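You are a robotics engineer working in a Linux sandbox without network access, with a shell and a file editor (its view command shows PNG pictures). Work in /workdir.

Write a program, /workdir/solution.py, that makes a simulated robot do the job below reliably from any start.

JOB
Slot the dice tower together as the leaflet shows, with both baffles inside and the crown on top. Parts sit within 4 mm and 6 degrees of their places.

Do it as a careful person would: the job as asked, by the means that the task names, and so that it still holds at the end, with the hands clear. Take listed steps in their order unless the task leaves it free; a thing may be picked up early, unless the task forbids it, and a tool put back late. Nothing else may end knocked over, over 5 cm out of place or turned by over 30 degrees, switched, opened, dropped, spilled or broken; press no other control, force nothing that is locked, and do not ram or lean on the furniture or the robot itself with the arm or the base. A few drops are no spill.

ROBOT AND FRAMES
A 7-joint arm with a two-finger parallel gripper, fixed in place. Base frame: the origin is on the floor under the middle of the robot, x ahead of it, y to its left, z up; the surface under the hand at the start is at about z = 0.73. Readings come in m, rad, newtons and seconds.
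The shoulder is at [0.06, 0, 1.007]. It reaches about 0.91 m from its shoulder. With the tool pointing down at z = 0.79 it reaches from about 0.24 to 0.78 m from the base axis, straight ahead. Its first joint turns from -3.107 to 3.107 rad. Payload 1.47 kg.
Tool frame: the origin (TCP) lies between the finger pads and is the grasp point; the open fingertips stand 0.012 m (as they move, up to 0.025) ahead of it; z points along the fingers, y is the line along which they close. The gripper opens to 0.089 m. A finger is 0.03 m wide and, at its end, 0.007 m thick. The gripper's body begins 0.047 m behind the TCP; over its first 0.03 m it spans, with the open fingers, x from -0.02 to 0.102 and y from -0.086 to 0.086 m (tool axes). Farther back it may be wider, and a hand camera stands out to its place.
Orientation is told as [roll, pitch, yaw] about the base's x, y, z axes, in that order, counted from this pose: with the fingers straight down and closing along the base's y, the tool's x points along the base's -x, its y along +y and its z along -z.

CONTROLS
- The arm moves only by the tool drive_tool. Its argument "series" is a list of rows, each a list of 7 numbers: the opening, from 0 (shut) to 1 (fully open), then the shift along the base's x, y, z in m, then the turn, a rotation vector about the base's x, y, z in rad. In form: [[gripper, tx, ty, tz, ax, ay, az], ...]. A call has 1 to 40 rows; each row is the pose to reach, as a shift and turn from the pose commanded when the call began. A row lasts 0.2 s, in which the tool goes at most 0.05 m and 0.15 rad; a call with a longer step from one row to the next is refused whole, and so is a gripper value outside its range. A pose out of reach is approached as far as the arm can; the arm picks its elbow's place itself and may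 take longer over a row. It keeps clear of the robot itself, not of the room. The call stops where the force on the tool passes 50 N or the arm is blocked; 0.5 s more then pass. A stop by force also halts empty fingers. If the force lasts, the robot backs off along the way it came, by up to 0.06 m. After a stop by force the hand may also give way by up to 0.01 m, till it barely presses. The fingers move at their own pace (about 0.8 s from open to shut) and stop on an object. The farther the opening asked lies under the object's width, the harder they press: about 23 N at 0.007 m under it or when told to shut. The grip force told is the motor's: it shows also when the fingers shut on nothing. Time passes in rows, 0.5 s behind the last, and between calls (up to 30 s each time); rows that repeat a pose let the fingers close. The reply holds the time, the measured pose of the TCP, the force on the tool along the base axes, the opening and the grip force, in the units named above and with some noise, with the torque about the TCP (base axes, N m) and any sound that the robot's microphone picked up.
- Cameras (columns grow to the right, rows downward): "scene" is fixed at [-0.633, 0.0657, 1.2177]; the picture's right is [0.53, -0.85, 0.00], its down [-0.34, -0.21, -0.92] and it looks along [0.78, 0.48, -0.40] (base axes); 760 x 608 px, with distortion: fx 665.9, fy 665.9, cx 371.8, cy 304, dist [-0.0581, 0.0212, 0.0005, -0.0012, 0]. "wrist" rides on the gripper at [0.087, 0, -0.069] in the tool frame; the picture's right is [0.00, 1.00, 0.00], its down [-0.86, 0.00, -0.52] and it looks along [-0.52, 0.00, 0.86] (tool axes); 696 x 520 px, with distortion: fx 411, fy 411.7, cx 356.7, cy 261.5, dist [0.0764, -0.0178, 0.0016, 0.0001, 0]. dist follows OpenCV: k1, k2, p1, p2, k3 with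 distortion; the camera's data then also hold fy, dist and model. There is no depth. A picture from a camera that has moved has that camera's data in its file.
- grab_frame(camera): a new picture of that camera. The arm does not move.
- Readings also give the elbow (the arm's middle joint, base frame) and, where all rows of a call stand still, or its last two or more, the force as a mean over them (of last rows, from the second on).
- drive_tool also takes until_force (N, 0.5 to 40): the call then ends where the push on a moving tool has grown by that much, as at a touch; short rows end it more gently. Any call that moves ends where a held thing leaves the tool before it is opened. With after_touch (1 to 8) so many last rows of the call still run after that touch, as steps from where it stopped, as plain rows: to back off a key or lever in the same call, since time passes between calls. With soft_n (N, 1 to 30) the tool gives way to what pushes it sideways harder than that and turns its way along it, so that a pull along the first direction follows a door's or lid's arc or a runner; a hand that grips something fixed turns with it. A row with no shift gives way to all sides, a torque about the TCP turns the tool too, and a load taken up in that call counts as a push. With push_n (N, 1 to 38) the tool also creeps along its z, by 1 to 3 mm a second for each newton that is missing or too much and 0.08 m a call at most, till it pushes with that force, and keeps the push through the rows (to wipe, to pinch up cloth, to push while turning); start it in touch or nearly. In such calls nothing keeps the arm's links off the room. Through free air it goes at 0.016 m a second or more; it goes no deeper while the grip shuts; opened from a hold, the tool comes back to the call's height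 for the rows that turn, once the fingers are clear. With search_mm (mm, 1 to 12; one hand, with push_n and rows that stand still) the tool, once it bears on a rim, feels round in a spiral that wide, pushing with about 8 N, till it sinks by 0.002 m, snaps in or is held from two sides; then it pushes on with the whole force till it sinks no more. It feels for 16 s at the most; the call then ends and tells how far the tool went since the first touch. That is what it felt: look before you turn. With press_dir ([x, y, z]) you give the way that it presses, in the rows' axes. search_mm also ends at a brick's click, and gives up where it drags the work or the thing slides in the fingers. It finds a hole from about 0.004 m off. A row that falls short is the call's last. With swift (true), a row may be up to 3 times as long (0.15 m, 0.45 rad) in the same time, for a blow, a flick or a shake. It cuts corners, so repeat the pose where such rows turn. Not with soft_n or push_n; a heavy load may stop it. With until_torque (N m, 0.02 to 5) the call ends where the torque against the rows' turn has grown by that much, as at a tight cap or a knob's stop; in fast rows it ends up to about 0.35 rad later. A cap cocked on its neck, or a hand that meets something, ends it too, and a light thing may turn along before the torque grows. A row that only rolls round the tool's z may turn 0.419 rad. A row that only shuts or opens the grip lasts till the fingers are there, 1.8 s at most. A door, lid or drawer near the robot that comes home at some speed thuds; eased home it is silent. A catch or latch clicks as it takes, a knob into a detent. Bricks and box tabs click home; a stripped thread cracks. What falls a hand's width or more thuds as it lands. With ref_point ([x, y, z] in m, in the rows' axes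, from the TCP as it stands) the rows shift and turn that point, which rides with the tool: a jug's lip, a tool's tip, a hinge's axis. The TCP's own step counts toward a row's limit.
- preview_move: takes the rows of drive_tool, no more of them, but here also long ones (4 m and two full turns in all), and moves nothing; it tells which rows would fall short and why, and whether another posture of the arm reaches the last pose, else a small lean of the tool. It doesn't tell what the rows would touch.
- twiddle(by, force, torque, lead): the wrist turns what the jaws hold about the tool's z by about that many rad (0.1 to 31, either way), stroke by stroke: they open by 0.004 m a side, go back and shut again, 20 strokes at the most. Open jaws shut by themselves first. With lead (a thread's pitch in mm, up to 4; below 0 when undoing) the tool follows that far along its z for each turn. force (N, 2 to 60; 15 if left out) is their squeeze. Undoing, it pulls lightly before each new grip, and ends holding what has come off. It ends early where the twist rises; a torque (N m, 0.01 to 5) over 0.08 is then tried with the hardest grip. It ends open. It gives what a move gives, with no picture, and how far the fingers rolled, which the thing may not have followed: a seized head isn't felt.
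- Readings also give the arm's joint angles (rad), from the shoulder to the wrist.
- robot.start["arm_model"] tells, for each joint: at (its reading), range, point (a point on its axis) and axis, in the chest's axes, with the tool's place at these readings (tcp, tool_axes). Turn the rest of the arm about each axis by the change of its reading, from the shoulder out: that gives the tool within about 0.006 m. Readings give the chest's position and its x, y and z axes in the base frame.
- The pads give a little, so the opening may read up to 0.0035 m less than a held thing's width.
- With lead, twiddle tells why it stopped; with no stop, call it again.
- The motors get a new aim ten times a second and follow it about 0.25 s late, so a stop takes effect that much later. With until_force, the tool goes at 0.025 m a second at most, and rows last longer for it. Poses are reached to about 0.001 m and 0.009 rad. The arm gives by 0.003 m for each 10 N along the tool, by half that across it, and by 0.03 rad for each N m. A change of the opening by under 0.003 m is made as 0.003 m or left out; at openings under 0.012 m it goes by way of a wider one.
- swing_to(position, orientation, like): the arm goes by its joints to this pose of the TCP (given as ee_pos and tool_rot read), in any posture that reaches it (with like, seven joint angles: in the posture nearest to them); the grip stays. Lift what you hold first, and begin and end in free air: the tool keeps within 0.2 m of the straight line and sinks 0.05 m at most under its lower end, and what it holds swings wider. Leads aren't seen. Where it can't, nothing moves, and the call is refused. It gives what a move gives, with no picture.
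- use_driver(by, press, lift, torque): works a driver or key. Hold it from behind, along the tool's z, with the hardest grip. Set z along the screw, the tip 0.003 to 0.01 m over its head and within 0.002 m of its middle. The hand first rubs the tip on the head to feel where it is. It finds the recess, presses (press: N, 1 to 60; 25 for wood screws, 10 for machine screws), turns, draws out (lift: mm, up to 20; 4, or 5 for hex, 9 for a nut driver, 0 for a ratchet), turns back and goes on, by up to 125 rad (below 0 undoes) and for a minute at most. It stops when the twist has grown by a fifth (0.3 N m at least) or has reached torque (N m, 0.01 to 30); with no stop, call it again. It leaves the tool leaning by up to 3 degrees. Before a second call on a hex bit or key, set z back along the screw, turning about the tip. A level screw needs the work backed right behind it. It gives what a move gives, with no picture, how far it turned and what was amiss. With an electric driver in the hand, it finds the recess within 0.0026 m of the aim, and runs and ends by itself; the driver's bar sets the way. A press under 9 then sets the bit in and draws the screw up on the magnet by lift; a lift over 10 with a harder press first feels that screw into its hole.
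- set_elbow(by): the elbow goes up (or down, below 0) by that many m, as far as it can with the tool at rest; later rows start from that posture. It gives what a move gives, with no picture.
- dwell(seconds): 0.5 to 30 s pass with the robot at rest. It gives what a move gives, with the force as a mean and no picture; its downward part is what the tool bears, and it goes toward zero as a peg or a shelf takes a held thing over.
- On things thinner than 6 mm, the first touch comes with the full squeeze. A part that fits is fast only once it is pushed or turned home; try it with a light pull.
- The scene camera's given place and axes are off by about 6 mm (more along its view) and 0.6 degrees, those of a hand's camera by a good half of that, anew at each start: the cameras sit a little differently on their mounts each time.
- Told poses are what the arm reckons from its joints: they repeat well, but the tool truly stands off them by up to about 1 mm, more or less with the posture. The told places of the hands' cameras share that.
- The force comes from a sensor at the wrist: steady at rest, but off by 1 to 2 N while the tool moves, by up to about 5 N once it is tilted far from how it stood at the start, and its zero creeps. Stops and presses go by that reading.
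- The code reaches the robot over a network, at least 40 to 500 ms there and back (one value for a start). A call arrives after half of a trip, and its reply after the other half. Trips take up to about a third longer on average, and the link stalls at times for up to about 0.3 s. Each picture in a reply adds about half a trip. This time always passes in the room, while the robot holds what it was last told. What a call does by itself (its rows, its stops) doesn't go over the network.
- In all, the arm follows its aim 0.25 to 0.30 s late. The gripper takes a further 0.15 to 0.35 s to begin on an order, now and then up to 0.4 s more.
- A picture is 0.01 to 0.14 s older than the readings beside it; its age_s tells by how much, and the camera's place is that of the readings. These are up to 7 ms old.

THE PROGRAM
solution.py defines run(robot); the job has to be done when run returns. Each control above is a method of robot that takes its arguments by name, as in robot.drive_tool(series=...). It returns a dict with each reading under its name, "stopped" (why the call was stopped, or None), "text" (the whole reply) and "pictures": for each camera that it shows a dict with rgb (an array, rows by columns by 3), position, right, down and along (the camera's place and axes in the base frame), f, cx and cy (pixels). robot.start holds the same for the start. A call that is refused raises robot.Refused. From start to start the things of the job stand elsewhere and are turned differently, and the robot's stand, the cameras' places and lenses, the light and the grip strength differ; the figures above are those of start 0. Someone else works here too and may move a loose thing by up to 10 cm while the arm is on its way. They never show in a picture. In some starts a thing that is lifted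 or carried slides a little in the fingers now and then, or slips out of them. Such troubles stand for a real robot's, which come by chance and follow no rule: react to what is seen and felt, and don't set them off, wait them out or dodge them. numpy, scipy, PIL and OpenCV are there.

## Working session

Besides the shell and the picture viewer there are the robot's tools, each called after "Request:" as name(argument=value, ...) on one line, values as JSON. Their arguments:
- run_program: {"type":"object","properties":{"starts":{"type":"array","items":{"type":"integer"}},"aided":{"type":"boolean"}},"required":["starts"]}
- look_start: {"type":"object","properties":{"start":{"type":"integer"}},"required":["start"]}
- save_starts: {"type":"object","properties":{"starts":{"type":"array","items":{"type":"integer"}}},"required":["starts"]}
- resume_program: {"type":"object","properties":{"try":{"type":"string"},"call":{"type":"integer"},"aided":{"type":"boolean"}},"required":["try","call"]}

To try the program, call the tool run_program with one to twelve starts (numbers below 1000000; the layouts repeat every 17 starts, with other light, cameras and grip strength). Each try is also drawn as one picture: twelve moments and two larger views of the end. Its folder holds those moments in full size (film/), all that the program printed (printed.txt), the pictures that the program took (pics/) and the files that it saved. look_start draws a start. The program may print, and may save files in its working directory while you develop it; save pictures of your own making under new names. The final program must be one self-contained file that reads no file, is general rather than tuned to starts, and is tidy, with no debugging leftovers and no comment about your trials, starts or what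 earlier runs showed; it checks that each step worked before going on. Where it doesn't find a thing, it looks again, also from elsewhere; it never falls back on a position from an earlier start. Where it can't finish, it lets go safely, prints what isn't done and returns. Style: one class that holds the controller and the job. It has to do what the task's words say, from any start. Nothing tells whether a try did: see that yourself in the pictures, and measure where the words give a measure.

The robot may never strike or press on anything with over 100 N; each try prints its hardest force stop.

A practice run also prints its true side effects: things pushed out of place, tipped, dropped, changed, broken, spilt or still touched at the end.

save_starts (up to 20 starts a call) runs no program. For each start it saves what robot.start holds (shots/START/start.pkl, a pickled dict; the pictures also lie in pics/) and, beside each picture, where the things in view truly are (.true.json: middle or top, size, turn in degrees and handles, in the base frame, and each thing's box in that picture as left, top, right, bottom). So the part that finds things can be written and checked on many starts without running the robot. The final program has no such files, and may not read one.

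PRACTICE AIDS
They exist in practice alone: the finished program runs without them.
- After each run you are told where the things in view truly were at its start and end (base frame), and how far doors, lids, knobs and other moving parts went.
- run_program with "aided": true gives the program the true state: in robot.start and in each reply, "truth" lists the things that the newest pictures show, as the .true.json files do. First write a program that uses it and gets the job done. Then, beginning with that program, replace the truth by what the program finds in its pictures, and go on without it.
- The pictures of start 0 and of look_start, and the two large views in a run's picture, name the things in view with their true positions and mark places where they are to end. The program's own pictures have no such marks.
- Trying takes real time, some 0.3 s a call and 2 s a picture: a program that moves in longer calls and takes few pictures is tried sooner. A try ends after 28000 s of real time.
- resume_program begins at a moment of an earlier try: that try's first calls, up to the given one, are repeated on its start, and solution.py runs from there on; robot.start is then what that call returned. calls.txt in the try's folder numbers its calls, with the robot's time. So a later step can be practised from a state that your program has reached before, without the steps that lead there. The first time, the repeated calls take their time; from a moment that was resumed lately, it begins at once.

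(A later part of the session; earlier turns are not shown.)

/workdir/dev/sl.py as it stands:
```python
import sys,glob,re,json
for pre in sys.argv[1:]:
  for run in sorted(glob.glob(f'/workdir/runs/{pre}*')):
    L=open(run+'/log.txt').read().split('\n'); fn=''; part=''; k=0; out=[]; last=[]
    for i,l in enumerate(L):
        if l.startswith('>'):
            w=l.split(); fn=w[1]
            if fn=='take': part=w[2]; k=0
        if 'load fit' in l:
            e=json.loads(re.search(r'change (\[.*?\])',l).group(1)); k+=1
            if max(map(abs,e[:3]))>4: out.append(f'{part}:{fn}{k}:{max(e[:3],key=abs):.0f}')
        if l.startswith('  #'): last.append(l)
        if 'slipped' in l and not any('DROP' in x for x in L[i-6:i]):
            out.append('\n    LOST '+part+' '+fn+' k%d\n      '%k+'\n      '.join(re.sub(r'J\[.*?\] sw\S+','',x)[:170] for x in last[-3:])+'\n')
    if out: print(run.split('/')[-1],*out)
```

Request:
run_program(starts=[61,62,63,64,65,66,67,68,69,70,71,72])

```text
start 61: the program ran to its end; ended at 715 s after 279 calls; force stops 0; side effects: none; picture: runs/025_start61/film.png
truly, at the start (base frame, m): dice tower base middle [0.43, 0.489, 0.772], turned -45.0 degrees; slotted side wall middle [0.296, 0.659, 0.844], turned -45.0 degrees; slotted side wall middle [0.6, 0.355, 0.844], turned -45.0 degrees; yellow baffle middle [0.167, 0.53, 0.76], turned -45.0 degrees; yellow baffle middle [0.471, 0.226, 0.76], turned -45.0 degrees; blue end panel middle [0.246, 0.61, 0.832], turned -45.0 degrees; red end panel middle [0.55, 0.305, 0.806], turned -45.0 degrees; tower crown middle [0.288, 0.29, 0.754], turned -145.0 degrees; green felt board middle [0.391, 0.45, 0.742], turned -45.0 degrees; red mailer left inner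 wall middle [0.621, 0.089, 0.731], turned to 0.0 degrees (shut 90.0, open 0.0); blue card deck middle [0.734, 0.228, 0.739], turned -41.0 degrees; red mailer left wall top middle [0.647, 0.063, 0.731], turned to 0.0 degrees (shut 90.0, open 0.0)
truly, at the end (base frame, m): dice tower base middle [0.379, 0.413, 0.772], turned -31.0 degrees; slotted side wall middle [0.352, 0.475, 0.856], turned -31.0 degrees; slotted side wall middle [0.312, 0.408, 0.856], turned -31.0 degrees; yellow baffle middle [0.322, 0.447, 0.887], turned 149.0 degrees; yellow baffle middle [0.342, 0.435, 0.839], turned -31.0 degrees; blue end panel middle [0.302, 0.459, 0.867], turned 149.0 degrees; red end panel middle [0.362, 0.423, 0.893], turned -31.0 degrees; tower crown middle [0.332, 0.441, 0.964], turned 149.0 degrees; green felt board middle [0.391, 0.45, 0.742], turned -45.0 degrees; dice tower leaflet middle [0.612, 0.677, 0.863], turned -47.0 degrees
truly, parts that move: red mailer left inner wall turns from 90 (shut) to 0 (open) degrees: 0 at the start, 0 to 0 on the way, 0 at the end; red mailer left wall top turns from 90 (shut) to 0 (open) degrees: 0 at the start, 0 to 0 on the way, 0 at the end; red mailer left lid wing turns from 90 (shut) to 0 (open) degrees: 0 at the start, 0 to 0 on the way, 0 at the end; red mailer left back ear turns from 90 (shut) to 0 (open) degrees: 0 at the start, 0 to 0 on the way, 0 at the end; red mailer left outer wall turns from 90 (shut) to 0 (open) degrees: -0 at the start, -0 to -0 on the way, -0 at the end; red mailer left front ear turns from 90 (shut) to 0 (open) degrees: -0 at the start, -0 to -0 on the way, -0 at the end
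The dice tower is complete.
cpu 100 calls 279 pics 92

start 62: the program ran to its end; ended at 707 s after 285 calls; force stops 0; side effects: none; picture: runs/025_start62/film.png
truly, at the start (base frame, m): dice tower base middle [0.12, 0.534, 0.772], turned -2.0 degrees; slotted side wall middle [-0.093, 0.568, 0.844], turned -2.0 degrees; slotted side wall middle [0.336, 0.55, 0.844], turned -2.0 degrees; yellow baffle middle [-0.101, 0.386, 0.76], turned -2.0 degrees; yellow baffle middle [0.329, 0.368, 0.76], turned -2.0 degrees; blue end panel middle [-0.096, 0.498, 0.832], turned -2.0 degrees; red end panel middle [0.333, 0.48, 0.806], turned -2.0 degrees; tower crown middle [0.104, 0.319, 0.755], turned 100.0 degrees
truly, at the end (base frame, m): dice tower base middle [0.139, 0.532, 0.772], turned -16.0 degrees; slotted side wall middle [0.096, 0.584, 0.856], turned -16.0 degrees; slotted side wall middle [0.076, 0.509, 0.856], turned -15.0 degrees; yellow baffle middle [0.074, 0.549, 0.887], turned 165.0 degrees; yellow baffle middle [0.098, 0.543, 0.839], turned 165.0 degrees; blue end panel middle [0.052, 0.556, 0.867], turned -15.0 degrees; red end panel middle [0.12, 0.537, 0.893], turned 165.0 degrees; tower crown middle [0.086, 0.546, 0.964], turned -15.0 degrees; dice tower leaflet middle [0.142, 0.808, 0.863], turned -3.0 degrees; green felt board middle [0.118, 0.479, 0.742], turned -2.0 degrees
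truly, parts that move: red mailer left inner wall turns from 90 (shut) to 0 (open) degrees: 0 at the start, 0 to 0 on the way, 0 at the end; red mailer left wall top turns from 90 (shut) to 0 (open) degrees: 0 at the start, 0 to 0 on the way, 0 at the end; red mailer left back ear turns from 90 (shut) to 0 (open) degrees: 0 at the start, 0 to 0 on the way, 0 at the end; red mailer left lid wing turns from 90 (shut) to 0 (open) degrees: 0 at the start, 0 to 0 on the way, 0 at the end; red mailer left outer wall turns from 90 (shut) to 0 (open) degrees: -0 at the start, -0 to -0 on the way, -0 at the end; red mailer left front ear turns from 90 (shut) to 0 (open) degrees: -0 at the start, -0 to -0 on the way, -0 at the end
The dice tower is complete.
cpu 95 calls 285 pics 90

start 63: the program ran to its end; ended at 765 s after 293 calls; force stops 0; side effects: none; picture: runs/025_start63/film.png
truly, at the start (base frame, m): dice tower base middle [0.031, 0.626, 0.772], turned -3.0 degrees; slotted side wall middle [-0.183, 0.661, 0.844], turned -3.0 degrees; slotted side wall middle [0.247, 0.641, 0.844], turned -3.0 degrees; yellow baffle middle [-0.191, 0.479, 0.76], turned -3.0 degrees; yellow baffle middle [0.238, 0.459, 0.76], turned -3.0 degrees; blue end panel middle [-0.186, 0.591, 0.832], turned -3.0 degrees; red end panel middle [0.244, 0.571, 0.806], turned -3.0 degrees; tower crown middle [-0.001, 0.437, 0.755], turned 138.0 degrees; green felt board middle [0.028, 0.571, 0.742], turned -3.0 degrees
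truly, at the end (base frame, m): dice tower base middle [0.049, 0.61, 0.772], turned 178.0 degrees; slotted side wall middle [0.102, 0.568, 0.856], turned 178.0 degrees; slotted side wall middle [0.105, 0.647, 0.856], turned 178.0 degrees; yellow baffle middle [0.092, 0.608, 0.839], turned 178.0 degrees; yellow baffle middle [0.116, 0.607, 0.887], turned 178.0 degrees; blue end panel middle [0.138, 0.605, 0.867], turned -2.0 degrees; red end panel middle [0.069, 0.608, 0.893], turned 178.0 degrees; tower crown middle [0.104, 0.608, 0.964], turned 178.0 degrees; green felt board middle [0.028, 0.571, 0.742], turned -3.0 degrees; dice tower leaflet middle [0.046, 0.899, 0.863], turned 4.0 degrees
truly, parts that move: red mailer left inner wall turns from 90 (shut) to 0 (open) degrees: 0 at the start, 0 to 0 on the way, 0 at the end; red mailer left wall top turns from 90 (shut) to 0 (open) degrees: 0 at the start, 0 to 0 on the way, 0 at the end; red mailer left back ear turns from 90 (shut) to 0 (open) degrees: 0 at the start, 0 to 0 on the way, 0 at the end; red mailer left outer wall turns from 90 (shut) to 0 (open) degrees: -0 at the start, -0 to -0 on the way, -0 at the end; red mailer left lid wing turns from 90 (shut) to 0 (open) degrees: 0 at the start, 0 to 0 on the way, 0 at the end; red mailer left front ear turns from 90 (shut) to 0 (open) degrees: -0 at the start, -0 to -0 on the way, -0 at the end
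The dice tower is complete.
cpu 110 calls 293 pics 90

start 64: the program ran to its end; ended at 796 s after 319 calls; force stops 0; side effects: none; picture: runs/025_start64/film.png
truly, at the start (base frame, m): dice tower base middle [0.008, 0.65, 0.772], turned 0.0 degrees; slotted side wall middle [-0.207, 0.675, 0.844], turned 0.0 degrees; slotted side wall middle [0.223, 0.675, 0.844], turned 0.0 degrees; yellow baffle middle [-0.207, 0.493, 0.76], turned 0.0 degrees; yellow baffle middle [0.223, 0.493, 0.76], turned 0.0 degrees; blue end panel middle [-0.207, 0.605, 0.832], turned 0.0 degrees; red end panel middle [0.223, 0.605, 0.806], turned 0.0 degrees; tower crown middle [0.011, 0.456, 0.755], turned 26.0 degrees; red mailer left front ear middle [0.512, 0.411, 0.731], turned to -0.0 degrees (shut 90.0, open 0.0); red mailer left inner wall middle [0.427, 0.502, 0.731], turned to 0.0 degrees (shut 90.0, open 0.0); red mailer left wall top middle [0.463, 0.502, 0.731], turned to 0.0 degrees (shut 90.0, open 0.0); red mailer left outer wall middle [0.501, 0.502, 0.731], turned to -0.0 degrees (shut 90.0, open 0.0); red mailer front wall middle [0.633, 0.41, 0.731], turned to 0.0 degrees (shut 90.0, open 0.0)
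truly, at the end (base frame, m): dice tower base middle [0.024, 0.619, 0.772], turned -180.0 degrees; slotted side wall middle [0.079, 0.58, 0.856], turned -180.0 degrees; slotted side wall middle [0.078, 0.658, 0.856], turned -180.0 degrees; yellow baffle middle [0.066, 0.619, 0.839], turned -180.0 degrees; yellow baffle middle [0.091, 0.62, 0.887], turned -180.0 degrees; blue end panel middle [0.113, 0.619, 0.867], turned 0.0 degrees; red end panel middle [0.043, 0.618, 0.893], turned -180.0 degrees; tower crown middle [0.079, 0.62, 0.964], turned -180.0 degrees; green felt board middle [0.008, 0.595, 0.742], turned 0.0 degrees; dice tower leaflet middle [-0.045, 0.9, 0.863], turned 3.0 degrees; blue card deck middle [0.408, 0.68, 0.739], turned 4.0 degrees
truly, parts that move: red mailer left front ear turns from 90 (shut) to 0 (open) degrees: -0 at the start, -0 to -0 on the way, -0 at the end; red mailer left inner wall turns from 90 (shut) to 0 (open) degrees: 0 at the start, 0 to 0 on the way, 0 at the end; red mailer left wall top turns from 90 (shut) to 0 (open) degrees: 0 at the start, 0 to 0 on the way, 0 at the end; red mailer left outer wall turns from 90 (shut) to 0 (open) degrees: -0 at the start, -0 to -0 on the way, -0 at the end; red mailer front wall turns from 90 (shut) to 0 (open) degrees: 0 at the start, 0 to 0 on the way, 0 at the end; red mailer left back ear turns from 90 (shut) to 0 (open) degrees: 0 at the start, 0 to 0 on the way, 0 at the end; red mailer left lid wing turns from 90 (shut) to 0 (open) degrees: 0 at the start, 0 to 0 on the way, 0 at the end
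The dice tower is complete.
cpu 105 calls 319 pics 97

start 65: the program ran to its end; ended at 790 s after 305 calls; force stops 0; side effects: none; picture: runs/025_start65/film.png
truly, at the start (base frame, m): dice tower base middle [0.078, 0.551, 0.772], turned 8.0 degrees; slotted side wall middle [-0.126, 0.568, 0.844], turned -5.0 degrees; slotted side wall middle [0.302, 0.528, 0.844], turned -5.0 degrees; yellow baffle middle [-0.143, 0.387, 0.76], turned -5.0 degrees; yellow baffle middle [0.285, 0.347, 0.76], turned -5.0 degrees; blue end panel middle [-0.132, 0.499, 0.832], turned -5.0 degrees; red end panel middle [0.296, 0.458, 0.806], turned -5.0 degrees; tower crown middle [0.125, 0.382, 0.755], turned -180.0 degrees; red mailer left inner wall middle [0.477, 0.402, 0.731], turned to 0.0 degrees (shut 90.0, open 0.0); red mailer left wall top middle [0.513, 0.402, 0.731], turned to 0.0 degrees (shut 90.0, open 0.0); red mailer left front ear middle [0.562, 0.311, 0.731], turned to -0.0 degrees (shut 90.0, open 0.0); red mailer left outer wall middle [0.551, 0.402, 0.731], turned to -0.0 degrees (shut 90.0, open 0.0); red mailer left back ear middle [0.562, 0.494, 0.731], turned to 0.0 degrees (shut 90.0, open 0.0)
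truly, at the end (base frame, m): dice tower base middle [0.088, 0.539, 0.772], turned 175.0 degrees; slotted side wall middle [0.139, 0.495, 0.856], turned 174.0 degrees; slotted side wall middle [0.146, 0.572, 0.856], turned 175.0 degrees; yellow baffle middle [0.13, 0.535, 0.839], turned 174.0 degrees; yellow baffle middle [0.154, 0.532, 0.887], turned 174.0 degrees; blue end panel middle [0.177, 0.53, 0.867], turned 174.0 degrees; red end panel middle [0.108, 0.537, 0.893], turned 174.0 degrees; tower crown middle [0.143, 0.534, 0.964], turned -5.0 degrees; green felt board middle [0.08, 0.469, 0.742], turned -5.0 degrees; blue card deck middle [0.458, 0.58, 0.739], turned 4.0 degrees; dice tower leaflet middle [0.019, 0.821, 0.863], turned -1.0 degrees; red mailer left inner wall middle [0.477, 0.402, 0.731], turned to 0.0 degrees (shut 90.0, open 0.0); red mailer left wall top middle [0.513, 0.402, 0.731], turned to 0.0 degrees (shut 90.0, open 0.0)
truly, parts that move: red mailer left inner wall turns from 90 (shut) to 0 (open) degrees: 0 at the start, 0 to 0 on the way, 0 at the end; red mailer left wall top turns from 90 (shut) to 0 (open) degrees: 0 at the start, 0 to 0 on the way, 0 at the end; red mailer left front ear turns from 90 (shut) to 0 (open) degrees: -0 at the start, -0 to -0 on the way, -0 at the end; red mailer left outer wall turns from 90 (shut) to 0 (open) degrees: -0 at the start, -0 to -0 on the way, -0 at the end; red mailer left back ear turns from 90 (shut) to 0 (open) degrees: 0 at the start, 0 to 0 on the way, 0 at the end; red mailer left lid wing turns from 90 (shut) to 0 (open) degrees: 0 at the start, 0 to 0 on the way, 0 at the end
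The dice tower is complete.
cpu 112 calls 305 pics 92

start 66: the program ran to its end; ended at 458 s after 180 calls; force stops 0; side effects: none; picture: runs/025_start66/film.png
truly, at the start (base frame, m): dice tower base middle [0.05, 0.501, 0.772], turned -168.0 degrees; slotted side wall middle [-0.158, 0.539, 0.844], turned -1.0 degrees; slotted side wall middle [0.272, 0.531, 0.844], turned -1.0 degrees; yellow baffle middle [-0.161, 0.357, 0.76], turned -1.0 degrees; yellow baffle middle [0.269, 0.35, 0.76], turned -1.0 degrees; blue end panel middle [-0.159, 0.469, 0.832], turned -1.0 degrees; red end panel middle [0.27, 0.462, 0.806], turned -1.0 degrees; tower crown middle [0.114, 0.326, 0.755], turned 49.0 degrees; red mailer left front ear middle [0.562, 0.311, 0.731], turned to -0.0 degrees (shut 90.0, open 0.0); red mailer left inner wall middle [0.476, 0.402, 0.731], turned to 0.0 degrees (shut 90.0, open 0.0); red mailer left wall top middle [0.513, 0.402, 0.731], turned to 0.0 degrees (shut 90.0, open 0.0); red mailer left outer wall middle [0.551, 0.402, 0.731], turned to -0.0 degrees (shut 90.0, open 0.0); red mailer front wall middle [0.683, 0.31, 0.731], turned to 0.0 degrees (shut 90.0, open 0.0); red mailer left back ear middle [0.562, 0.494, 0.731], turned to 0.0 degrees (shut 90.0, open 0.0); red mailer middle [0.683, 0.403, 0.731], turned 0.0 degrees; blue card deck middle [0.458, 0.58, 0.739], turned 4.0 degrees
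truly, at the end (base frame, m): dice tower base middle [0.074, 0.51, 0.772], turned 165.0 degrees; slotted side wall middle [0.117, 0.458, 0.856], turned 165.0 degrees; slotted side wall middle [0.138, 0.533, 0.856], turned 165.0 degrees; yellow baffle middle [-0.161, 0.357, 0.76], turned -1.0 degrees; yellow baffle middle [0.139, 0.493, 0.887], turned 165.0 degrees; blue end panel middle [-0.159, 0.469, 0.832], turned -1.0 degrees; red end panel middle [0.271, 0.462, 0.806], turned -1.0 degrees; tower crown middle [0.114, 0.326, 0.755], turned 49.0 degrees; dice tower leaflet middle [0.118, 0.794, 0.863], turned -1.0 degrees; green felt board middle [0.056, 0.455, 0.742], turned -1.0 degrees
truly, parts that move: red mailer left front ear turns from 90 (shut) to 0 (open) degrees: -0 at the start, -0 to -0 on the way, -0 at the end; red mailer left inner wall turns from 90 (shut) to 0 (open) degrees: 0 at the start, 0 to 0 on the way, 0 at the end; red mailer left wall top turns from 90 (shut) to 0 (open) degrees: 0 at the start, 0 to 0 on the way, 0 at the end; red mailer left outer wall turns from 90 (shut) to 0 (open) degrees: -0 at the start, -0 to -0 on the way, -0 at the end; red mailer front wall turns from 90 (shut) to 0 (open) degrees: 0 at the start, 0 to 0 on the way, 0 at the end; red mailer left back ear turns from 90 (shut) to 0 (open) degrees: 0 at the start, 0 to 0 on the way, 0 at the end; red mailer left lid wing turns from 90 (shut) to 0 (open) degrees: 0 at the start, 0 to 0 on the way, 0 at the end
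Setback: the arm was held up on its way
Setback: it found no way there; nothing moved
Setback: it found no way there; nothing moved
Setback: it found no way there; nothing moved
Setback: it found no way there; nothing moved
Setback: it found no way there; nothing moved
Not done: the lower baffle isn't set; the blue end panel isn't set; the red end panel isn't set; the crown isn't set
cpu 57 calls 180 pics 48

start 67: the program ran to its end; ended at 933 s after 343 calls; force stops 0; side effects: none; picture: runs/025_start67/film.png
truly, at the start (base frame, m): dice tower base middle [0.013, 0.531, 0.772], turned 0.0 degrees; slotted side wall middle [-0.202, 0.555, 0.844], turned 0.0 degrees; slotted side wall middle [0.228, 0.556, 0.844], turned 0.0 degrees; yellow baffle middle [-0.202, 0.373, 0.76], turned 0.0 degrees; yellow baffle middle [0.228, 0.374, 0.76], turned 0.0 degrees; blue end panel middle [-0.202, 0.485, 0.832], turned 0.0 degrees; red end panel middle [0.228, 0.486, 0.806], turned 0.0 degrees; tower crown middle [-0.033, 0.395, 0.755], turned -96.0 degrees; red mailer left inner wall middle [0.427, 0.402, 0.731], turned to 0.0 degrees (shut 90.0, open 0.0); red mailer left wall top middle [0.463, 0.402, 0.731], turned to 0.0 degrees (shut 90.0, open 0.0); red mailer left outer wall middle [0.501, 0.402, 0.731], turned to -0.0 degrees (shut 90.0, open 0.0); red mailer left front ear middle [0.512, 0.311, 0.731], turned to -0.0 degrees (shut 90.0, open 0.0); blue card deck middle [0.408, 0.58, 0.739], turned 4.0 degrees; red mailer left back ear middle [0.512, 0.494, 0.731], turned to 0.0 degrees (shut 90.0, open 0.0); red mailer left lid wing middle [0.521, 0.587, 0.731], turned to 0.0 degrees (shut 90.0, open 0.0)
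truly, at the end (base frame, m): dice tower base middle [0.031, 0.546, 0.772], turned 166.0 degrees; slotted side wall middle [0.075, 0.495, 0.856], turned 166.0 degrees; slotted side wall middle [0.094, 0.57, 0.856], turned 166.0 degrees; yellow baffle middle [0.073, 0.535, 0.839], turned 166.0 degrees; yellow baffle middle [0.096, 0.529, 0.887], turned 166.0 degrees; blue end panel middle [0.119, 0.524, 0.867], turned 166.0 degrees; red end panel middle [0.051, 0.541, 0.893], turned 166.0 degrees; tower crown middle [0.085, 0.531, 0.964], turned -14.0 degrees; dice tower leaflet middle [0.018, 0.786, 0.863], turned 2.0 degrees; green felt board middle [0.013, 0.476, 0.742], turned 0.0 degrees; blue card deck middle [0.408, 0.58, 0.739], turned 4.0 degrees; red mailer left inner wall middle [0.427, 0.402, 0.731], turned to 0.0 degrees (shut 90.0, open 0.0)
truly, parts that move: red mailer left inner wall turns from 90 (shut) to 0 (open) degrees: 0 at the start, 0 to 0 on the way, 0 at the end; red mailer left wall top turns from 90 (shut) to 0 (open) degrees: 0 at the start, 0 to 0 on the way, 0 at the end; red mailer left outer wall turns from 90 (shut) to 0 (open) degrees: -0 at the start, -0 to -0 on the way, -0 at the end; red mailer left front ear turns from 90 (shut) to 0 (open) degrees: -0 at the start, -0 to -0 on the way, -0 at the end; red mailer left back ear turns from 90 (shut) to 0 (open) degrees: 0 at the start, 0 to 0 on the way, 0 at the end; red mailer left lid wing turns from 90 (shut) to 0 (open) degrees: 0 at the start, 0 to 0 on the way, 0 at the end
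Setback: the base isn't where it was
The dice tower is complete.
cpu 175 calls 343 pics 103

start 68: the program ran to its end; ended at 845 s after 295 calls; force stops 0; side effects: none; picture: runs/025_start68/film.png
truly, at the start (base frame, m): dice tower base middle [-0.013, 0.594, 0.772], turned 89.0 degrees; slotted side wall middle [-0.186, 0.62, 0.844], turned 0.0 degrees; slotted side wall middle [0.244, 0.621, 0.844], turned 0.0 degrees; yellow baffle middle [-0.185, 0.438, 0.76], turned 0.0 degrees; yellow baffle middle [0.245, 0.439, 0.76], turned 0.0 degrees; blue end panel middle [-0.186, 0.55, 0.832], turned 0.0 degrees; red end panel middle [0.244, 0.551, 0.806], turned 0.0 degrees; tower crown middle [0.11, 0.357, 0.755], turned -122.0 degrees; green felt board middle [0.029, 0.54, 0.742], turned 0.0 degrees
truly, at the end (base frame, m): dice tower base middle [0.047, 0.58, 0.772], turned 166.0 degrees; slotted side wall middle [0.091, 0.529, 0.856], turned 166.0 degrees; slotted side wall middle [0.11, 0.605, 0.856], turned 166.0 degrees; yellow baffle middle [0.089, 0.569, 0.839], turned 166.0 degrees; yellow baffle middle [0.112, 0.564, 0.887], turned 166.0 degrees; blue end panel middle [0.135, 0.559, 0.867], turned 166.0 degrees; red end panel middle [0.066, 0.575, 0.893], turned 166.0 degrees; tower crown middle [0.101, 0.568, 0.964], turned -14.0 degrees; green felt board middle [0.029, 0.54, 0.742], turned 0.0 degrees; dice tower leaflet middle [-0.043, 0.849, 0.863], turned 3.0 degrees
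truly, parts that move: red mailer left inner wall turns from 90 (shut) to 0 (open) degrees: 0 at the start, 0 to 0 on the way, 0 at the end; red mailer left wall top turns from 90 (shut) to 0 (open) degrees: 0 at the start, 0 to 0 on the way, 0 at the end; red mailer left outer wall turns from 90 (shut) to 0 (open) degrees: -0 at the start, -0 to -0 on the way, -0 at the end; red mailer left front ear turns from 90 (shut) to 0 (open) degrees: -0 at the start, -0 to -0 on the way, -0 at the end; red mailer left back ear turns from 90 (shut) to 0 (open) degrees: 0 at the start, 0 to 0 on the way, 0 at the end; red mailer left lid wing turns from 90 (shut) to 0 (open) degrees: 0 at the start, 0 to 0 on the way, 0 at the end
The dice tower is complete.
cpu 91 calls 295 pics 90

start 69: the program ran to its end; ended at 798 s after 289 calls; force stops 0; side effects: none; picture: runs/025_start69/film.png
truly, at the start (base frame, m): dice tower base middle [0.065, 0.645, 0.772], turned 0.0 degrees; slotted side wall middle [-0.15, 0.669, 0.844], turned 0.0 degrees; slotted side wall middle [0.28, 0.671, 0.844], turned 0.0 degrees; yellow baffle middle [-0.149, 0.487, 0.76], turned 0.0 degrees; yellow baffle middle [0.281, 0.489, 0.76], turned 0.0 degrees; blue end panel middle [-0.15, 0.599, 0.832], turned 0.0 degrees; red end panel middle [0.28, 0.601, 0.806], turned 0.0 degrees; tower crown middle [0.002, 0.42, 0.755], turned -117.0 degrees; green felt board middle [0.065, 0.59, 0.742], turned 0.0 degrees
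truly, at the end (base frame, m): dice tower base middle [0.068, 0.584, 0.772], turned 166.0 degrees; slotted side wall middle [0.112, 0.533, 0.856], turned 166.0 degrees; slotted side wall middle [0.131, 0.609, 0.856], turned 166.0 degrees; yellow baffle middle [0.11, 0.573, 0.839], turned 166.0 degrees; yellow baffle middle [0.133, 0.568, 0.887], turned 166.0 degrees; blue end panel middle [0.155, 0.562, 0.867], turned 166.0 degrees; red end panel middle [0.088, 0.579, 0.893], turned 166.0 degrees; tower crown middle [0.122, 0.571, 0.964], turned -14.0 degrees; green felt board middle [0.065, 0.59, 0.742], turned 0.0 degrees; blue card deck middle [0.458, 0.68, 0.739], turned 4.0 degrees; dice tower leaflet middle [0.003, 0.903, 0.863], turned 0.0 degrees
truly, parts that move: red mailer left inner wall turns from 90 (shut) to 0 (open) degrees: 0 at the start, 0 to 0 on the way, 0 at the end; red mailer left wall top turns from 90 (shut) to 0 (open) degrees: 0 at the start, 0 to 0 on the way, 0 at the end; red mailer left lid wing turns from 90 (shut) to 0 (open) degrees: 0 at the start, 0 to 0 on the way, 0 at the end
The dice tower is complete.
cpu 102 calls 289 pics 90

start 70: the program ran to its end; ended at 875 s after 327 calls; force stops 0; side effects: none; picture: runs/025_start70/film.png
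truly, at the start (base frame, m): dice tower base middle [0.008, 0.65, 0.772], turned 0.0 degrees; slotted side wall middle [-0.207, 0.675, 0.844], turned 0.0 degrees; slotted side wall middle [0.223, 0.675, 0.844], turned 0.0 degrees; yellow baffle middle [-0.207, 0.493, 0.76], turned 0.0 degrees; yellow baffle middle [0.223, 0.493, 0.76], turned 0.0 degrees; blue end panel middle [-0.207, 0.605, 0.832], turned 0.0 degrees; red end panel middle [0.223, 0.605, 0.806], turned 0.0 degrees; tower crown middle [0.073, 0.42, 0.755], turned 24.0 degrees; red mailer left inner wall middle [0.427, 0.502, 0.731], turned to 0.0 degrees (shut 90.0, open 0.0); red mailer left wall top middle [0.463, 0.502, 0.731], turned to 0.0 degrees (shut 90.0, open 0.0); red mailer left front ear middle [0.512, 0.411, 0.731], turned to -0.0 degrees (shut 90.0, open 0.0); green felt board middle [0.008, 0.595, 0.742], turned 0.0 degrees
truly, at the end (base frame, m): dice tower base middle [0.021, 0.621, 0.772], turned -180.0 degrees; slotted side wall middle [0.076, 0.582, 0.856], turned -180.0 degrees; slotted side wall middle [0.076, 0.66, 0.856], turned -180.0 degrees; yellow baffle middle [0.064, 0.621, 0.839], turned -180.0 degrees; yellow baffle middle [0.088, 0.621, 0.887], turned -180.0 degrees; blue end panel middle [0.111, 0.621, 0.867], turned 0.0 degrees; red end panel middle [0.041, 0.62, 0.893], turned -180.0 degrees; tower crown middle [0.076, 0.622, 0.964], turned 0.0 degrees; green felt board middle [0.008, 0.595, 0.742], turned 0.0 degrees; blue card deck middle [0.408, 0.68, 0.739], turned 4.0 degrees; dice tower leaflet middle [0.0, 0.908, 0.863], turned -1.0 degrees; red mailer left inner wall middle [0.427, 0.502, 0.731], turned to 0.0 degrees (shut 90.0, open 0.0);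 red mailer left back ear middle [0.512, 0.594, 0.731], turned to 0.0 degrees (shut 90.0, open 0.0)
truly, parts that move: red mailer left inner wall turns from 90 (shut) to 0 (open) degrees: 0 at the start, 0 to 0 on the way, 0 at the end; red mailer left wall top turns from 90 (shut) to 0 (open) degrees: 0 at the start, 0 to 0 on the way, 0 at the end; red mailer left front ear turns from 90 (shut) to 0 (open) degrees: -0 at the start, -0 to -0 on the way, -0 at the end; red mailer left back ear turns from 90 (shut) to 0 (open) degrees: 0 at the start, 0 to 0 on the way, 0 at the end; red mailer left outer wall turns from 90 (shut) to 0 (open) degrees: -0 at the start, -0 to -0 on the way, -0 at the end; red mailer left lid wing turns from 90 (shut) to 0 (open) degrees: 0 at the start, 0 to 0 on the way, 0 at the end
The dice tower is complete.
cpu 95 calls 327 pics 98

start 71: the program ran to its end; ended at 843 s after 292 calls; force stops 0; side effects: none; picture: runs/025_start71/film.png
truly, at the start (base frame, m): dice tower base middle [0.063, 0.535, 0.772], turned 0.0 degrees; slotted side wall middle [-0.152, 0.562, 0.844], turned 0.0 degrees; slotted side wall middle [0.278, 0.558, 0.844], turned 0.0 degrees; yellow baffle middle [-0.153, 0.38, 0.76], turned 0.0 degrees; yellow baffle middle [0.277, 0.376, 0.76], turned 0.0 degrees; blue end panel middle [-0.152, 0.492, 0.832], turned 0.0 degrees; red end panel middle [0.278, 0.488, 0.806], turned 0.0 degrees; tower crown middle [0.048, 0.34, 0.755], turned 9.0 degrees; green felt board middle [0.063, 0.48, 0.742], turned 0.0 degrees; dice tower leaflet middle [0.142, 0.779, 0.863], turned -1.0 degrees
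truly, at the end (base frame, m): dice tower base middle [0.066, 0.535, 0.772], turned 166.0 degrees; slotted side wall middle [0.11, 0.484, 0.856], turned 166.0 degrees; slotted side wall middle [0.129, 0.559, 0.856], turned 166.0 degrees; yellow baffle middle [0.108, 0.524, 0.839], turned 166.0 degrees; yellow baffle middle [0.131, 0.518, 0.887], turned 166.0 degrees; blue end panel middle [0.154, 0.513, 0.867], turned 166.0 degrees; red end panel middle [0.086, 0.53, 0.893], turned 166.0 degrees; tower crown middle [0.119, 0.522, 0.964], turned 166.0 degrees; dice tower leaflet middle [0.142, 0.779, 0.863], turned -1.0 degrees; green felt board middle [0.063, 0.48, 0.742], turned 0.0 degrees; blue card deck middle [0.458, 0.58, 0.739], turned 4.0 degrees; red mailer left inner wall middle [0.477, 0.402, 0.731], turned to 0.0 degrees (shut 90.0, open 0.0)
truly, parts that move: red mailer left inner wall turns from 90 (shut) to 0 (open) degrees: 0 at the start, 0 to 0 on the way, 0 at the end; red mailer left wall top turns from 90 (shut) to 0 (open) degrees: 0 at the start, 0 to 0 on the way, 0 at the end; red mailer left back ear turns from 90 (shut) to 0 (open) degrees: 0 at the start, 0 to 0 on the way, 0 at the end; red mailer left outer wall turns from 90 (shut) to 0 (open) degrees: -0 at the start, -0 to -0 on the way, -0 at the end; red mailer left lid wing turns from 90 (shut) to 0 (open) degrees: 0 at the start, 0 to 0 on the way, 0 at the end; red mailer left front ear turns from 90 (shut) to 0 (open) degrees: -0 at the start, -0 to -0 on the way, -0 at the end
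The dice tower is complete.
cpu 103 calls 292 pics 90

start 72: the program ran to its end; ended at 833 s after 289 calls; force stops 0; side effects: none; picture: runs/025_start72/film.png
truly, at the start (base frame, m): dice tower base middle [0.076, 0.615, 0.772], turned -176.0 degrees; slotted side wall middle [-0.103, 0.574, 0.844], turned 4.0 degrees; slotted side wall middle [0.327, 0.601, 0.844], turned 4.0 degrees; yellow baffle middle [-0.091, 0.393, 0.76], turned 4.0 degrees; yellow baffle middle [0.338, 0.419, 0.76], turned 4.0 degrees; blue end panel middle [-0.098, 0.504, 0.832], turned 4.0 degrees; red end panel middle [0.331, 0.531, 0.806], turned 4.0 degrees; tower crown middle [0.209, 0.399, 0.755], turned 106.0 degrees; red mailer left inner wall middle [0.527, 0.452, 0.731], turned to 0.0 degrees (shut 90.0, open 0.0); red mailer left wall top middle [0.563, 0.452, 0.731], turned to 0.0 degrees (shut 90.0, open 0.0); red mailer left front ear middle [0.612, 0.361, 0.731], turned to -0.0 degrees (shut 90.0, open 0.0)
truly, at the end (base frame, m): dice tower base middle [0.111, 0.576, 0.772], turned 169.0 degrees; slotted side wall middle [0.158, 0.527, 0.856], turned 169.0 degrees; slotted side wall middle [0.173, 0.604, 0.856], turned 169.0 degrees; yellow baffle middle [0.153, 0.567, 0.839], turned 169.0 degrees; yellow baffle middle [0.177, 0.563, 0.887], turned 169.0 degrees; blue end panel middle [0.199, 0.558, 0.867], turned -11.0 degrees; red end panel middle [0.131, 0.572, 0.893], turned 169.0 degrees; tower crown middle [0.166, 0.565, 0.964], turned 169.0 degrees; green felt board middle [0.117, 0.507, 0.742], turned 4.0 degrees; dice tower leaflet middle [0.106, 0.833, 0.863], turned 3.0 degrees; blue card deck middle [0.508, 0.63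, 0.739], turned 4.0 degrees
truly, parts that move: red mailer left inner wall turns from 90 (shut) to 0 (open) degrees: 0 at the start, 0 to 0 on the way, 0 at the end; red mailer left wall top turns from 90 (shut) to 0 (open) degrees: 0 at the start, 0 to 0 on the way, 0 at the end; red mailer left front ear turns from 90 (shut) to 0 (open) degrees: -0 at the start, -0 to -0 on the way, -0 at the end; red mailer left outer wall turns from 90 (shut) to 0 (open) degrees: -0 at the start, -0 to -0 on the way, -0 at the end; red mailer left back ear turns from 90 (shut) to 0 (open) degrees: 0 at the start, 0 to 0 on the way, 0 at the end; red mailer left lid wing turns from 90 (shut) to 0 (open) degrees: 0 at the start, 0 to 0 on the way, 0 at the end
The dice tower is complete.
cpu 101 calls 289 pics 90
```

```bash
cd /workdir/dev; python3 br.py 025; python3 sl.py 025; grep -n "SETBACK" ../runs/025_start66/log.txt | head -1; n=$(grep -n "SETBACK" ../runs/025_start66/log.txt | head -1 | cut -d: -f1); sed -n "$((n-30)),$((n+14))p" ../runs/025_start66/log.txt | cut -c1-260
```

```text
025_start61 SURVEY SET_DOWN |firsid |secsid |uppbaf |lowbaf |bluend weak:fit260 align second=0.40 off:first[0.0,5.4,0.2] STRAIGHTENfirsid |redend weak:fit303 align second=0.45 weak:fit313 align second=0.43 |cro END 7 max 1.9 t714
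025_start62 SURVEY SET_DOWN |firsid off:first[0.3,3.8,0.2] STRAIGHTENfirsid |secsid |uppbaf |lowbaf |bluend |redend weak:fit299 align second=0.49 |cro off:upper[-2.0,-1.0,-2.9] END 7 max 2.9 t707
025_start63 SURVEY SET_DOWN |firsid |secsid |uppbaf |lowbaf |bluend off:first[0.5,-4.2,-0.2] off:upper[-2.9,1.4,-3.2] STRAIGHTENfirsid off:upper[-2.1,1.3,-3.3] |redend off:upper[-2.2,1.1,-3.6] |cro END 7 max 1.4 t765
025_start64 SURVEY slide(-3,-5,4°) SET_DOWN |firsid |secsid slide(1,-5,5°) stop[-21] off:second[1.7,-4.4,1.4] STRAIGHTENsecsid |uppbaf slide(-0,-15,1°) SET_DOWN stop[-8] stop[-14] slide(-0,-10,0°) stop[-8] off:first[0.8,-5.0,0.9] off:upper[-3.0,-1.5,0.4] STRAIGHTENfirsid |lowbaf off:second[0.3,2.6,0.8] |bluend off:second[1.4,2.6,1.0] |redend slide(-0,-9,0°) |cro off:upper[-1.4,-0.2,-2.6] END 7 max 2.6 t796
025_start65 SURVEY SET_DOWN |firsid slide(-0,-4,-0°) |secsid slide(0,-17,0°) SET_DOWN slide(-0,-3,-0°) |uppbaf |lowbaf |bluend slide(-0,-5,-0°) off:second[2.0,2.9,0.9] |redend off:second[2.4,4.0,0.8] off:upper[2.4,-2.9,1.1] off:blue[1.7,-2.6,0.4] STRAIGHTENsecsid off:upper[1.8,-2.8,1.5] off:blue[1.1,-2.7,0.2] off:red[1.4,-2.6,0.2] |cro off:first[2.0,2.6,1.7] off:upper[2.1,-2.7,1.6] END 7 max 2.7 t790
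025_start66 SURVEY SET_DOWN |firsid slide(-0,-3,0°) |secsid |uppbaf |lowbaf stop[-47] !!the arm was held up on its way!!   REFUSED swing_to it found no way there; nothing moved   REFUSED swing_to it found no way there; nothing moved   REFUSED swing_to it found no way there; nothing moved   REFUSED swing_to it found no way there; nothing moved   REFUSED swing_to it found no way there; nothing moved PUT_BACK SET_DOWN stop[-1] PUT_BACK END 3 max 1.9 t458
025_start67 SURVEY weak:fit57 approach base=0.16 !!the base isn't where it was!! PUT_BACK SURVEY SET_DOWN |firsid off:first[0.6,4.4,0.8] STRAIGHTENfirsid |secsid |uppbaf stop[-15] |lowbaf off:lower[0.4,2.6,1.2] |bluend weak:fit313 align second=0.44 off:second[0.6,3.8,0.7] STRAIGHTENsecsid |redend |cro END 7 max 2.4 t933
025_start68 SURVEY SET_DOWN |firsid |secsid |uppbaf |lowbaf |bluend slide(-0,-3,-0°) off:second[1.2,4.7,0.4] STRAIGHTENsecsid |redend slide(0,-4,0°) |cro END 7 max 1.7 t844
025_start69 SURVEY SET_DOWN |firsid off:first[0.1,-3.3,0.3] STRAIGHTENfirsid |secsid |uppbaf |lowbaf |bluend |redend |cro END 7 max 2.0 t797
025_start70 SURVEY SET_DOWN |firsid |secsid slide(0,-6,1°) off:second[0.3,-5.5,0.6] STRAIGHTENsecsid off:second[0.5,-4.5,1.2] |uppbaf slide(-0,-3,1°) off:first[0.6,-5.1,1.2] off:upper[-3.3,-1.8,0.4] STRAIGHTENfirsid |lowbaf |bluend weak:fit269 align second=0.44 off:first[0.3,-5.1,0.1] STRAIGHTENfirsid |redend |cro END 7 max 2.0 t875
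025_start71 SURVEY weak:fit0 find_board board=0.47 weak:fit1 find_board board=0.45 SET_DOWN |firsid |secsid |uppbaf |lowbaf |bluend weak:fit250 align second=0.48 off:second[1.3,3.5,0.4] STRAIGHTENsecsid |redend weak:fit303 align second=0.49 |cro END 7 max 2.2 t843
025_start72 SURVEY SET_DOWN |firsid |secsid slide(0,-3,1°) off:second[0.3,5.6,0.7] STRAIGHTENsecsid |uppbaf |lowbaf |bluend weak:fit254 align second=0.49 |redend slide(-0,-3,-0°) off:first[0.5,-3.0,0.2] |cro END 7 max 1.5 t832
025_start64 base:take2:-5 second:align2:-5 upper:take1:-15 upper:align3:-10 red:align2:-9
025_start65 first:align2:-4 second:take1:-17 blue:align2:-5
025_start70 second:align2:-6
250:!! SETBACK the arm was held up on its way
  #144 t375 20  [52.6 555.8 1036.8] F[-0.3 -0.5 -0.8] w0.0 J[1.4 0.4 0.3 1.3 -0.2 1.6 -0.8] sw21  
    fit172 inspect_tower base v[44 45] share 0.83 n 1042 step [0.11 -0.6 0.77 -0.03 0.02 -0.3]
    fit173 inspect_tower second s v[44 45] share 0.76 n 643 step [0.02 1.26 0.28 -0.17 0.09 0.1]
    fit174 inspect_tower second s v[44 45] share 0.72 n 677 step [0.35 1.94 -0.34 -0.6 0.12 0.36]
    fit175 inspect_tower lower ba v[44 45] share 0.81 n 124 step [0.03 -0.63 0.01 -0.07 -0.04 -0.05]
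      board [58.4, 456.3, 738.4, -1.0, -0.1, 0.1]
      base [74.9, 510.9, 738.9, 164.8, -0.0, 0.2]
      first side wall [0.0, 1.3, 0.3, -0.2, 0.1, 0.1]
      second side wall [0.3, 1.9, -0.3, -0.6, 0.1, 0.4]
      upper baffle [0.0, -0.6, 0.0, -0.1, -0.0, -0.0]
      crown [115.1, 327.1, 738.5, 49.0, -0.3, 0.1]
> set_part lower baffle cpu 52
> take lower baffle cpu 52
     plan cost 60 grasp [0.0, 0.0, 3.0, 180.0, 0.0, 180.0] tool [-161.0, 358.0, 783.0, 269.0, 0.0, -0.0] -> [98.0, 504.0, 852.0, 75.0, -14.0, -53.0] out [-0.0, -0.0, 30.0]
  #146 t377 5  [100.0 560.0 1097.1] F[-0.3 -0.2 -0.5] w0.0 J[1.3 0.3 0.3 1.3 -0.1 1.6 -0.9] sw17  
  #147 t379 swing_to  [100.3 560.1 1097.3] F[-0.3 -0.5 -0.5] w0.0 J[0.8 0.5 1.1 1.2 -0.4 1.6 -0.7] sw75  
  #148 t380 3  [100.4 559.9 1097.2] F[-0.3 0.0 -0.7] w15.8 J[0.8 0.5 1.1 1.2 -0.4 1.6 -0.7] sw75  
  #149 t387 28  [-161.3 358.1 847.7] F[-0.4 -0.2 -0.5] w15.8 J[0.6 0.4 1.5 2.4 -0.6 0.9 -2.1] sw123  
    fit176 approach lower ba v[46] share 0.82 n 94 step [-0.19 0.2 -0.03 -0.02 -0.0 -0.26]
  #151 t388 3  [-161.9 357.2 841.0] F[-0.3 -0.2 -0.7] w15.8 J[0.7 0.4 1.5 2.4 -0.6 0.8 -2.1] sw124  
  #152 t392 12 5 [-160.5 357.1 789.2] F[-0.1 -0.1 -0.6] w15.8 J[0.9 0.5 1.2 2.4 -0.8 0.7 -2.0] sw133  
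     arrived [0.51, -0.47, 0.51, -0.02, 0.01, 0.14]
  #153 t393 6 5 [-161.0 358.0 783.0] F[-0.2 -0.4 -0.6] w15.8 J[0.9 0.5 1.2 2.4 -0.8 0.7 -2.0] sw134  
     arrived [-0.38, 0.06, -0.29, -0.02, 0.01, 0.14]
  #154 t395 3  [-161.1 357.9 783.0] F[-0.9 -0.6 -0.5] w5.9 J[0.9 0.5 1.2 2.4 -0.8 0.7 -2.0] sw134  
  #155 t398 10  [-161.0 357.8 812.9] F[-0.3 -0.3 -0.7] w5.9 J[0.8 0.5 1.3 2.4 -0.7 0.8 -2.1] sw128  
     load fit177.. 94 94 47 44 34 36 35 38 93 change [0.3, -0.2, 0.2, 0.2, -0.4, 0.0] centre [-161.0, 358.0, 789.0]
  #158 t408 33  [-7.2 402.4 927.7] F[-0.2 -0.3 -0.7] w5.9 J[0.1 -0.1 1.8 2.1 -0.3 1.2 -1.2] sw-15  
  #159 t413 33  [16.2 476.9 911.3] F[-0.1 -0.5 -0.9] w5.9 J[-1.1 -0.4 3.0 1.8 -0.6 1.5 0.1] sw-11  out of reach, approached as far as the arm can: row 17 (row 17: the arm would meet the robot's body; short by 0.005 m and 0.07 rad)
     NOT ARRIVED [-47.46, 7.47, -7.3, 10.93, 4.13, -40.19]
!! SETBACK the arm was held up on its way
> regroup cpu 55
  #160 t418 19  [100.1 560.2 1096.5] F[0.0 -0.2 -1.0] w5.9 J[-1.1 -0.4 2.5 1.2 0.2 1.6 -0.7] sw-42  
  REFUSED swing_to it found no way there; nothing moved
> regroup cpu 56
  #162 t419 3  [99.9 560.1 1096.6] F[-0.2 0.0 -0.8] w5.9 J[-1.1 -0.4 2.5 1.2 0.2 1.6 -0.7] sw-42  
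  REFUSED swing_to it found no way there; nothing moved
> regroup cpu 56
  #164 t421 3  [99.8 559.9 1096.7] F[0.0 0.0 -1.0] w5.9 J[-1.1 -0.4 2.5 1.3 0.2 1.6 -0.7] sw-42  
  REFUSED swing_to it found no way there; nothing moved
> regroup cpu 56
  #166 t422 3  [99.9 560.0 1096.5] F[-0.1 -0.1 -0.8] w5.9 J[-1.1 -0.4 2.5 1.3 0.2 1.6 -0.7] sw-42  
  REFUSED swing_to it found no way there; nothing moved
> regroup cpu 56
  #168 t423 3  [99.7 560.2 1097.5] F[-0.2 -0.4 -0.9] w5.9 J[-1.1 -0.4 2.5 1.2 0.2 1.6 -0.7] sw-42  
```

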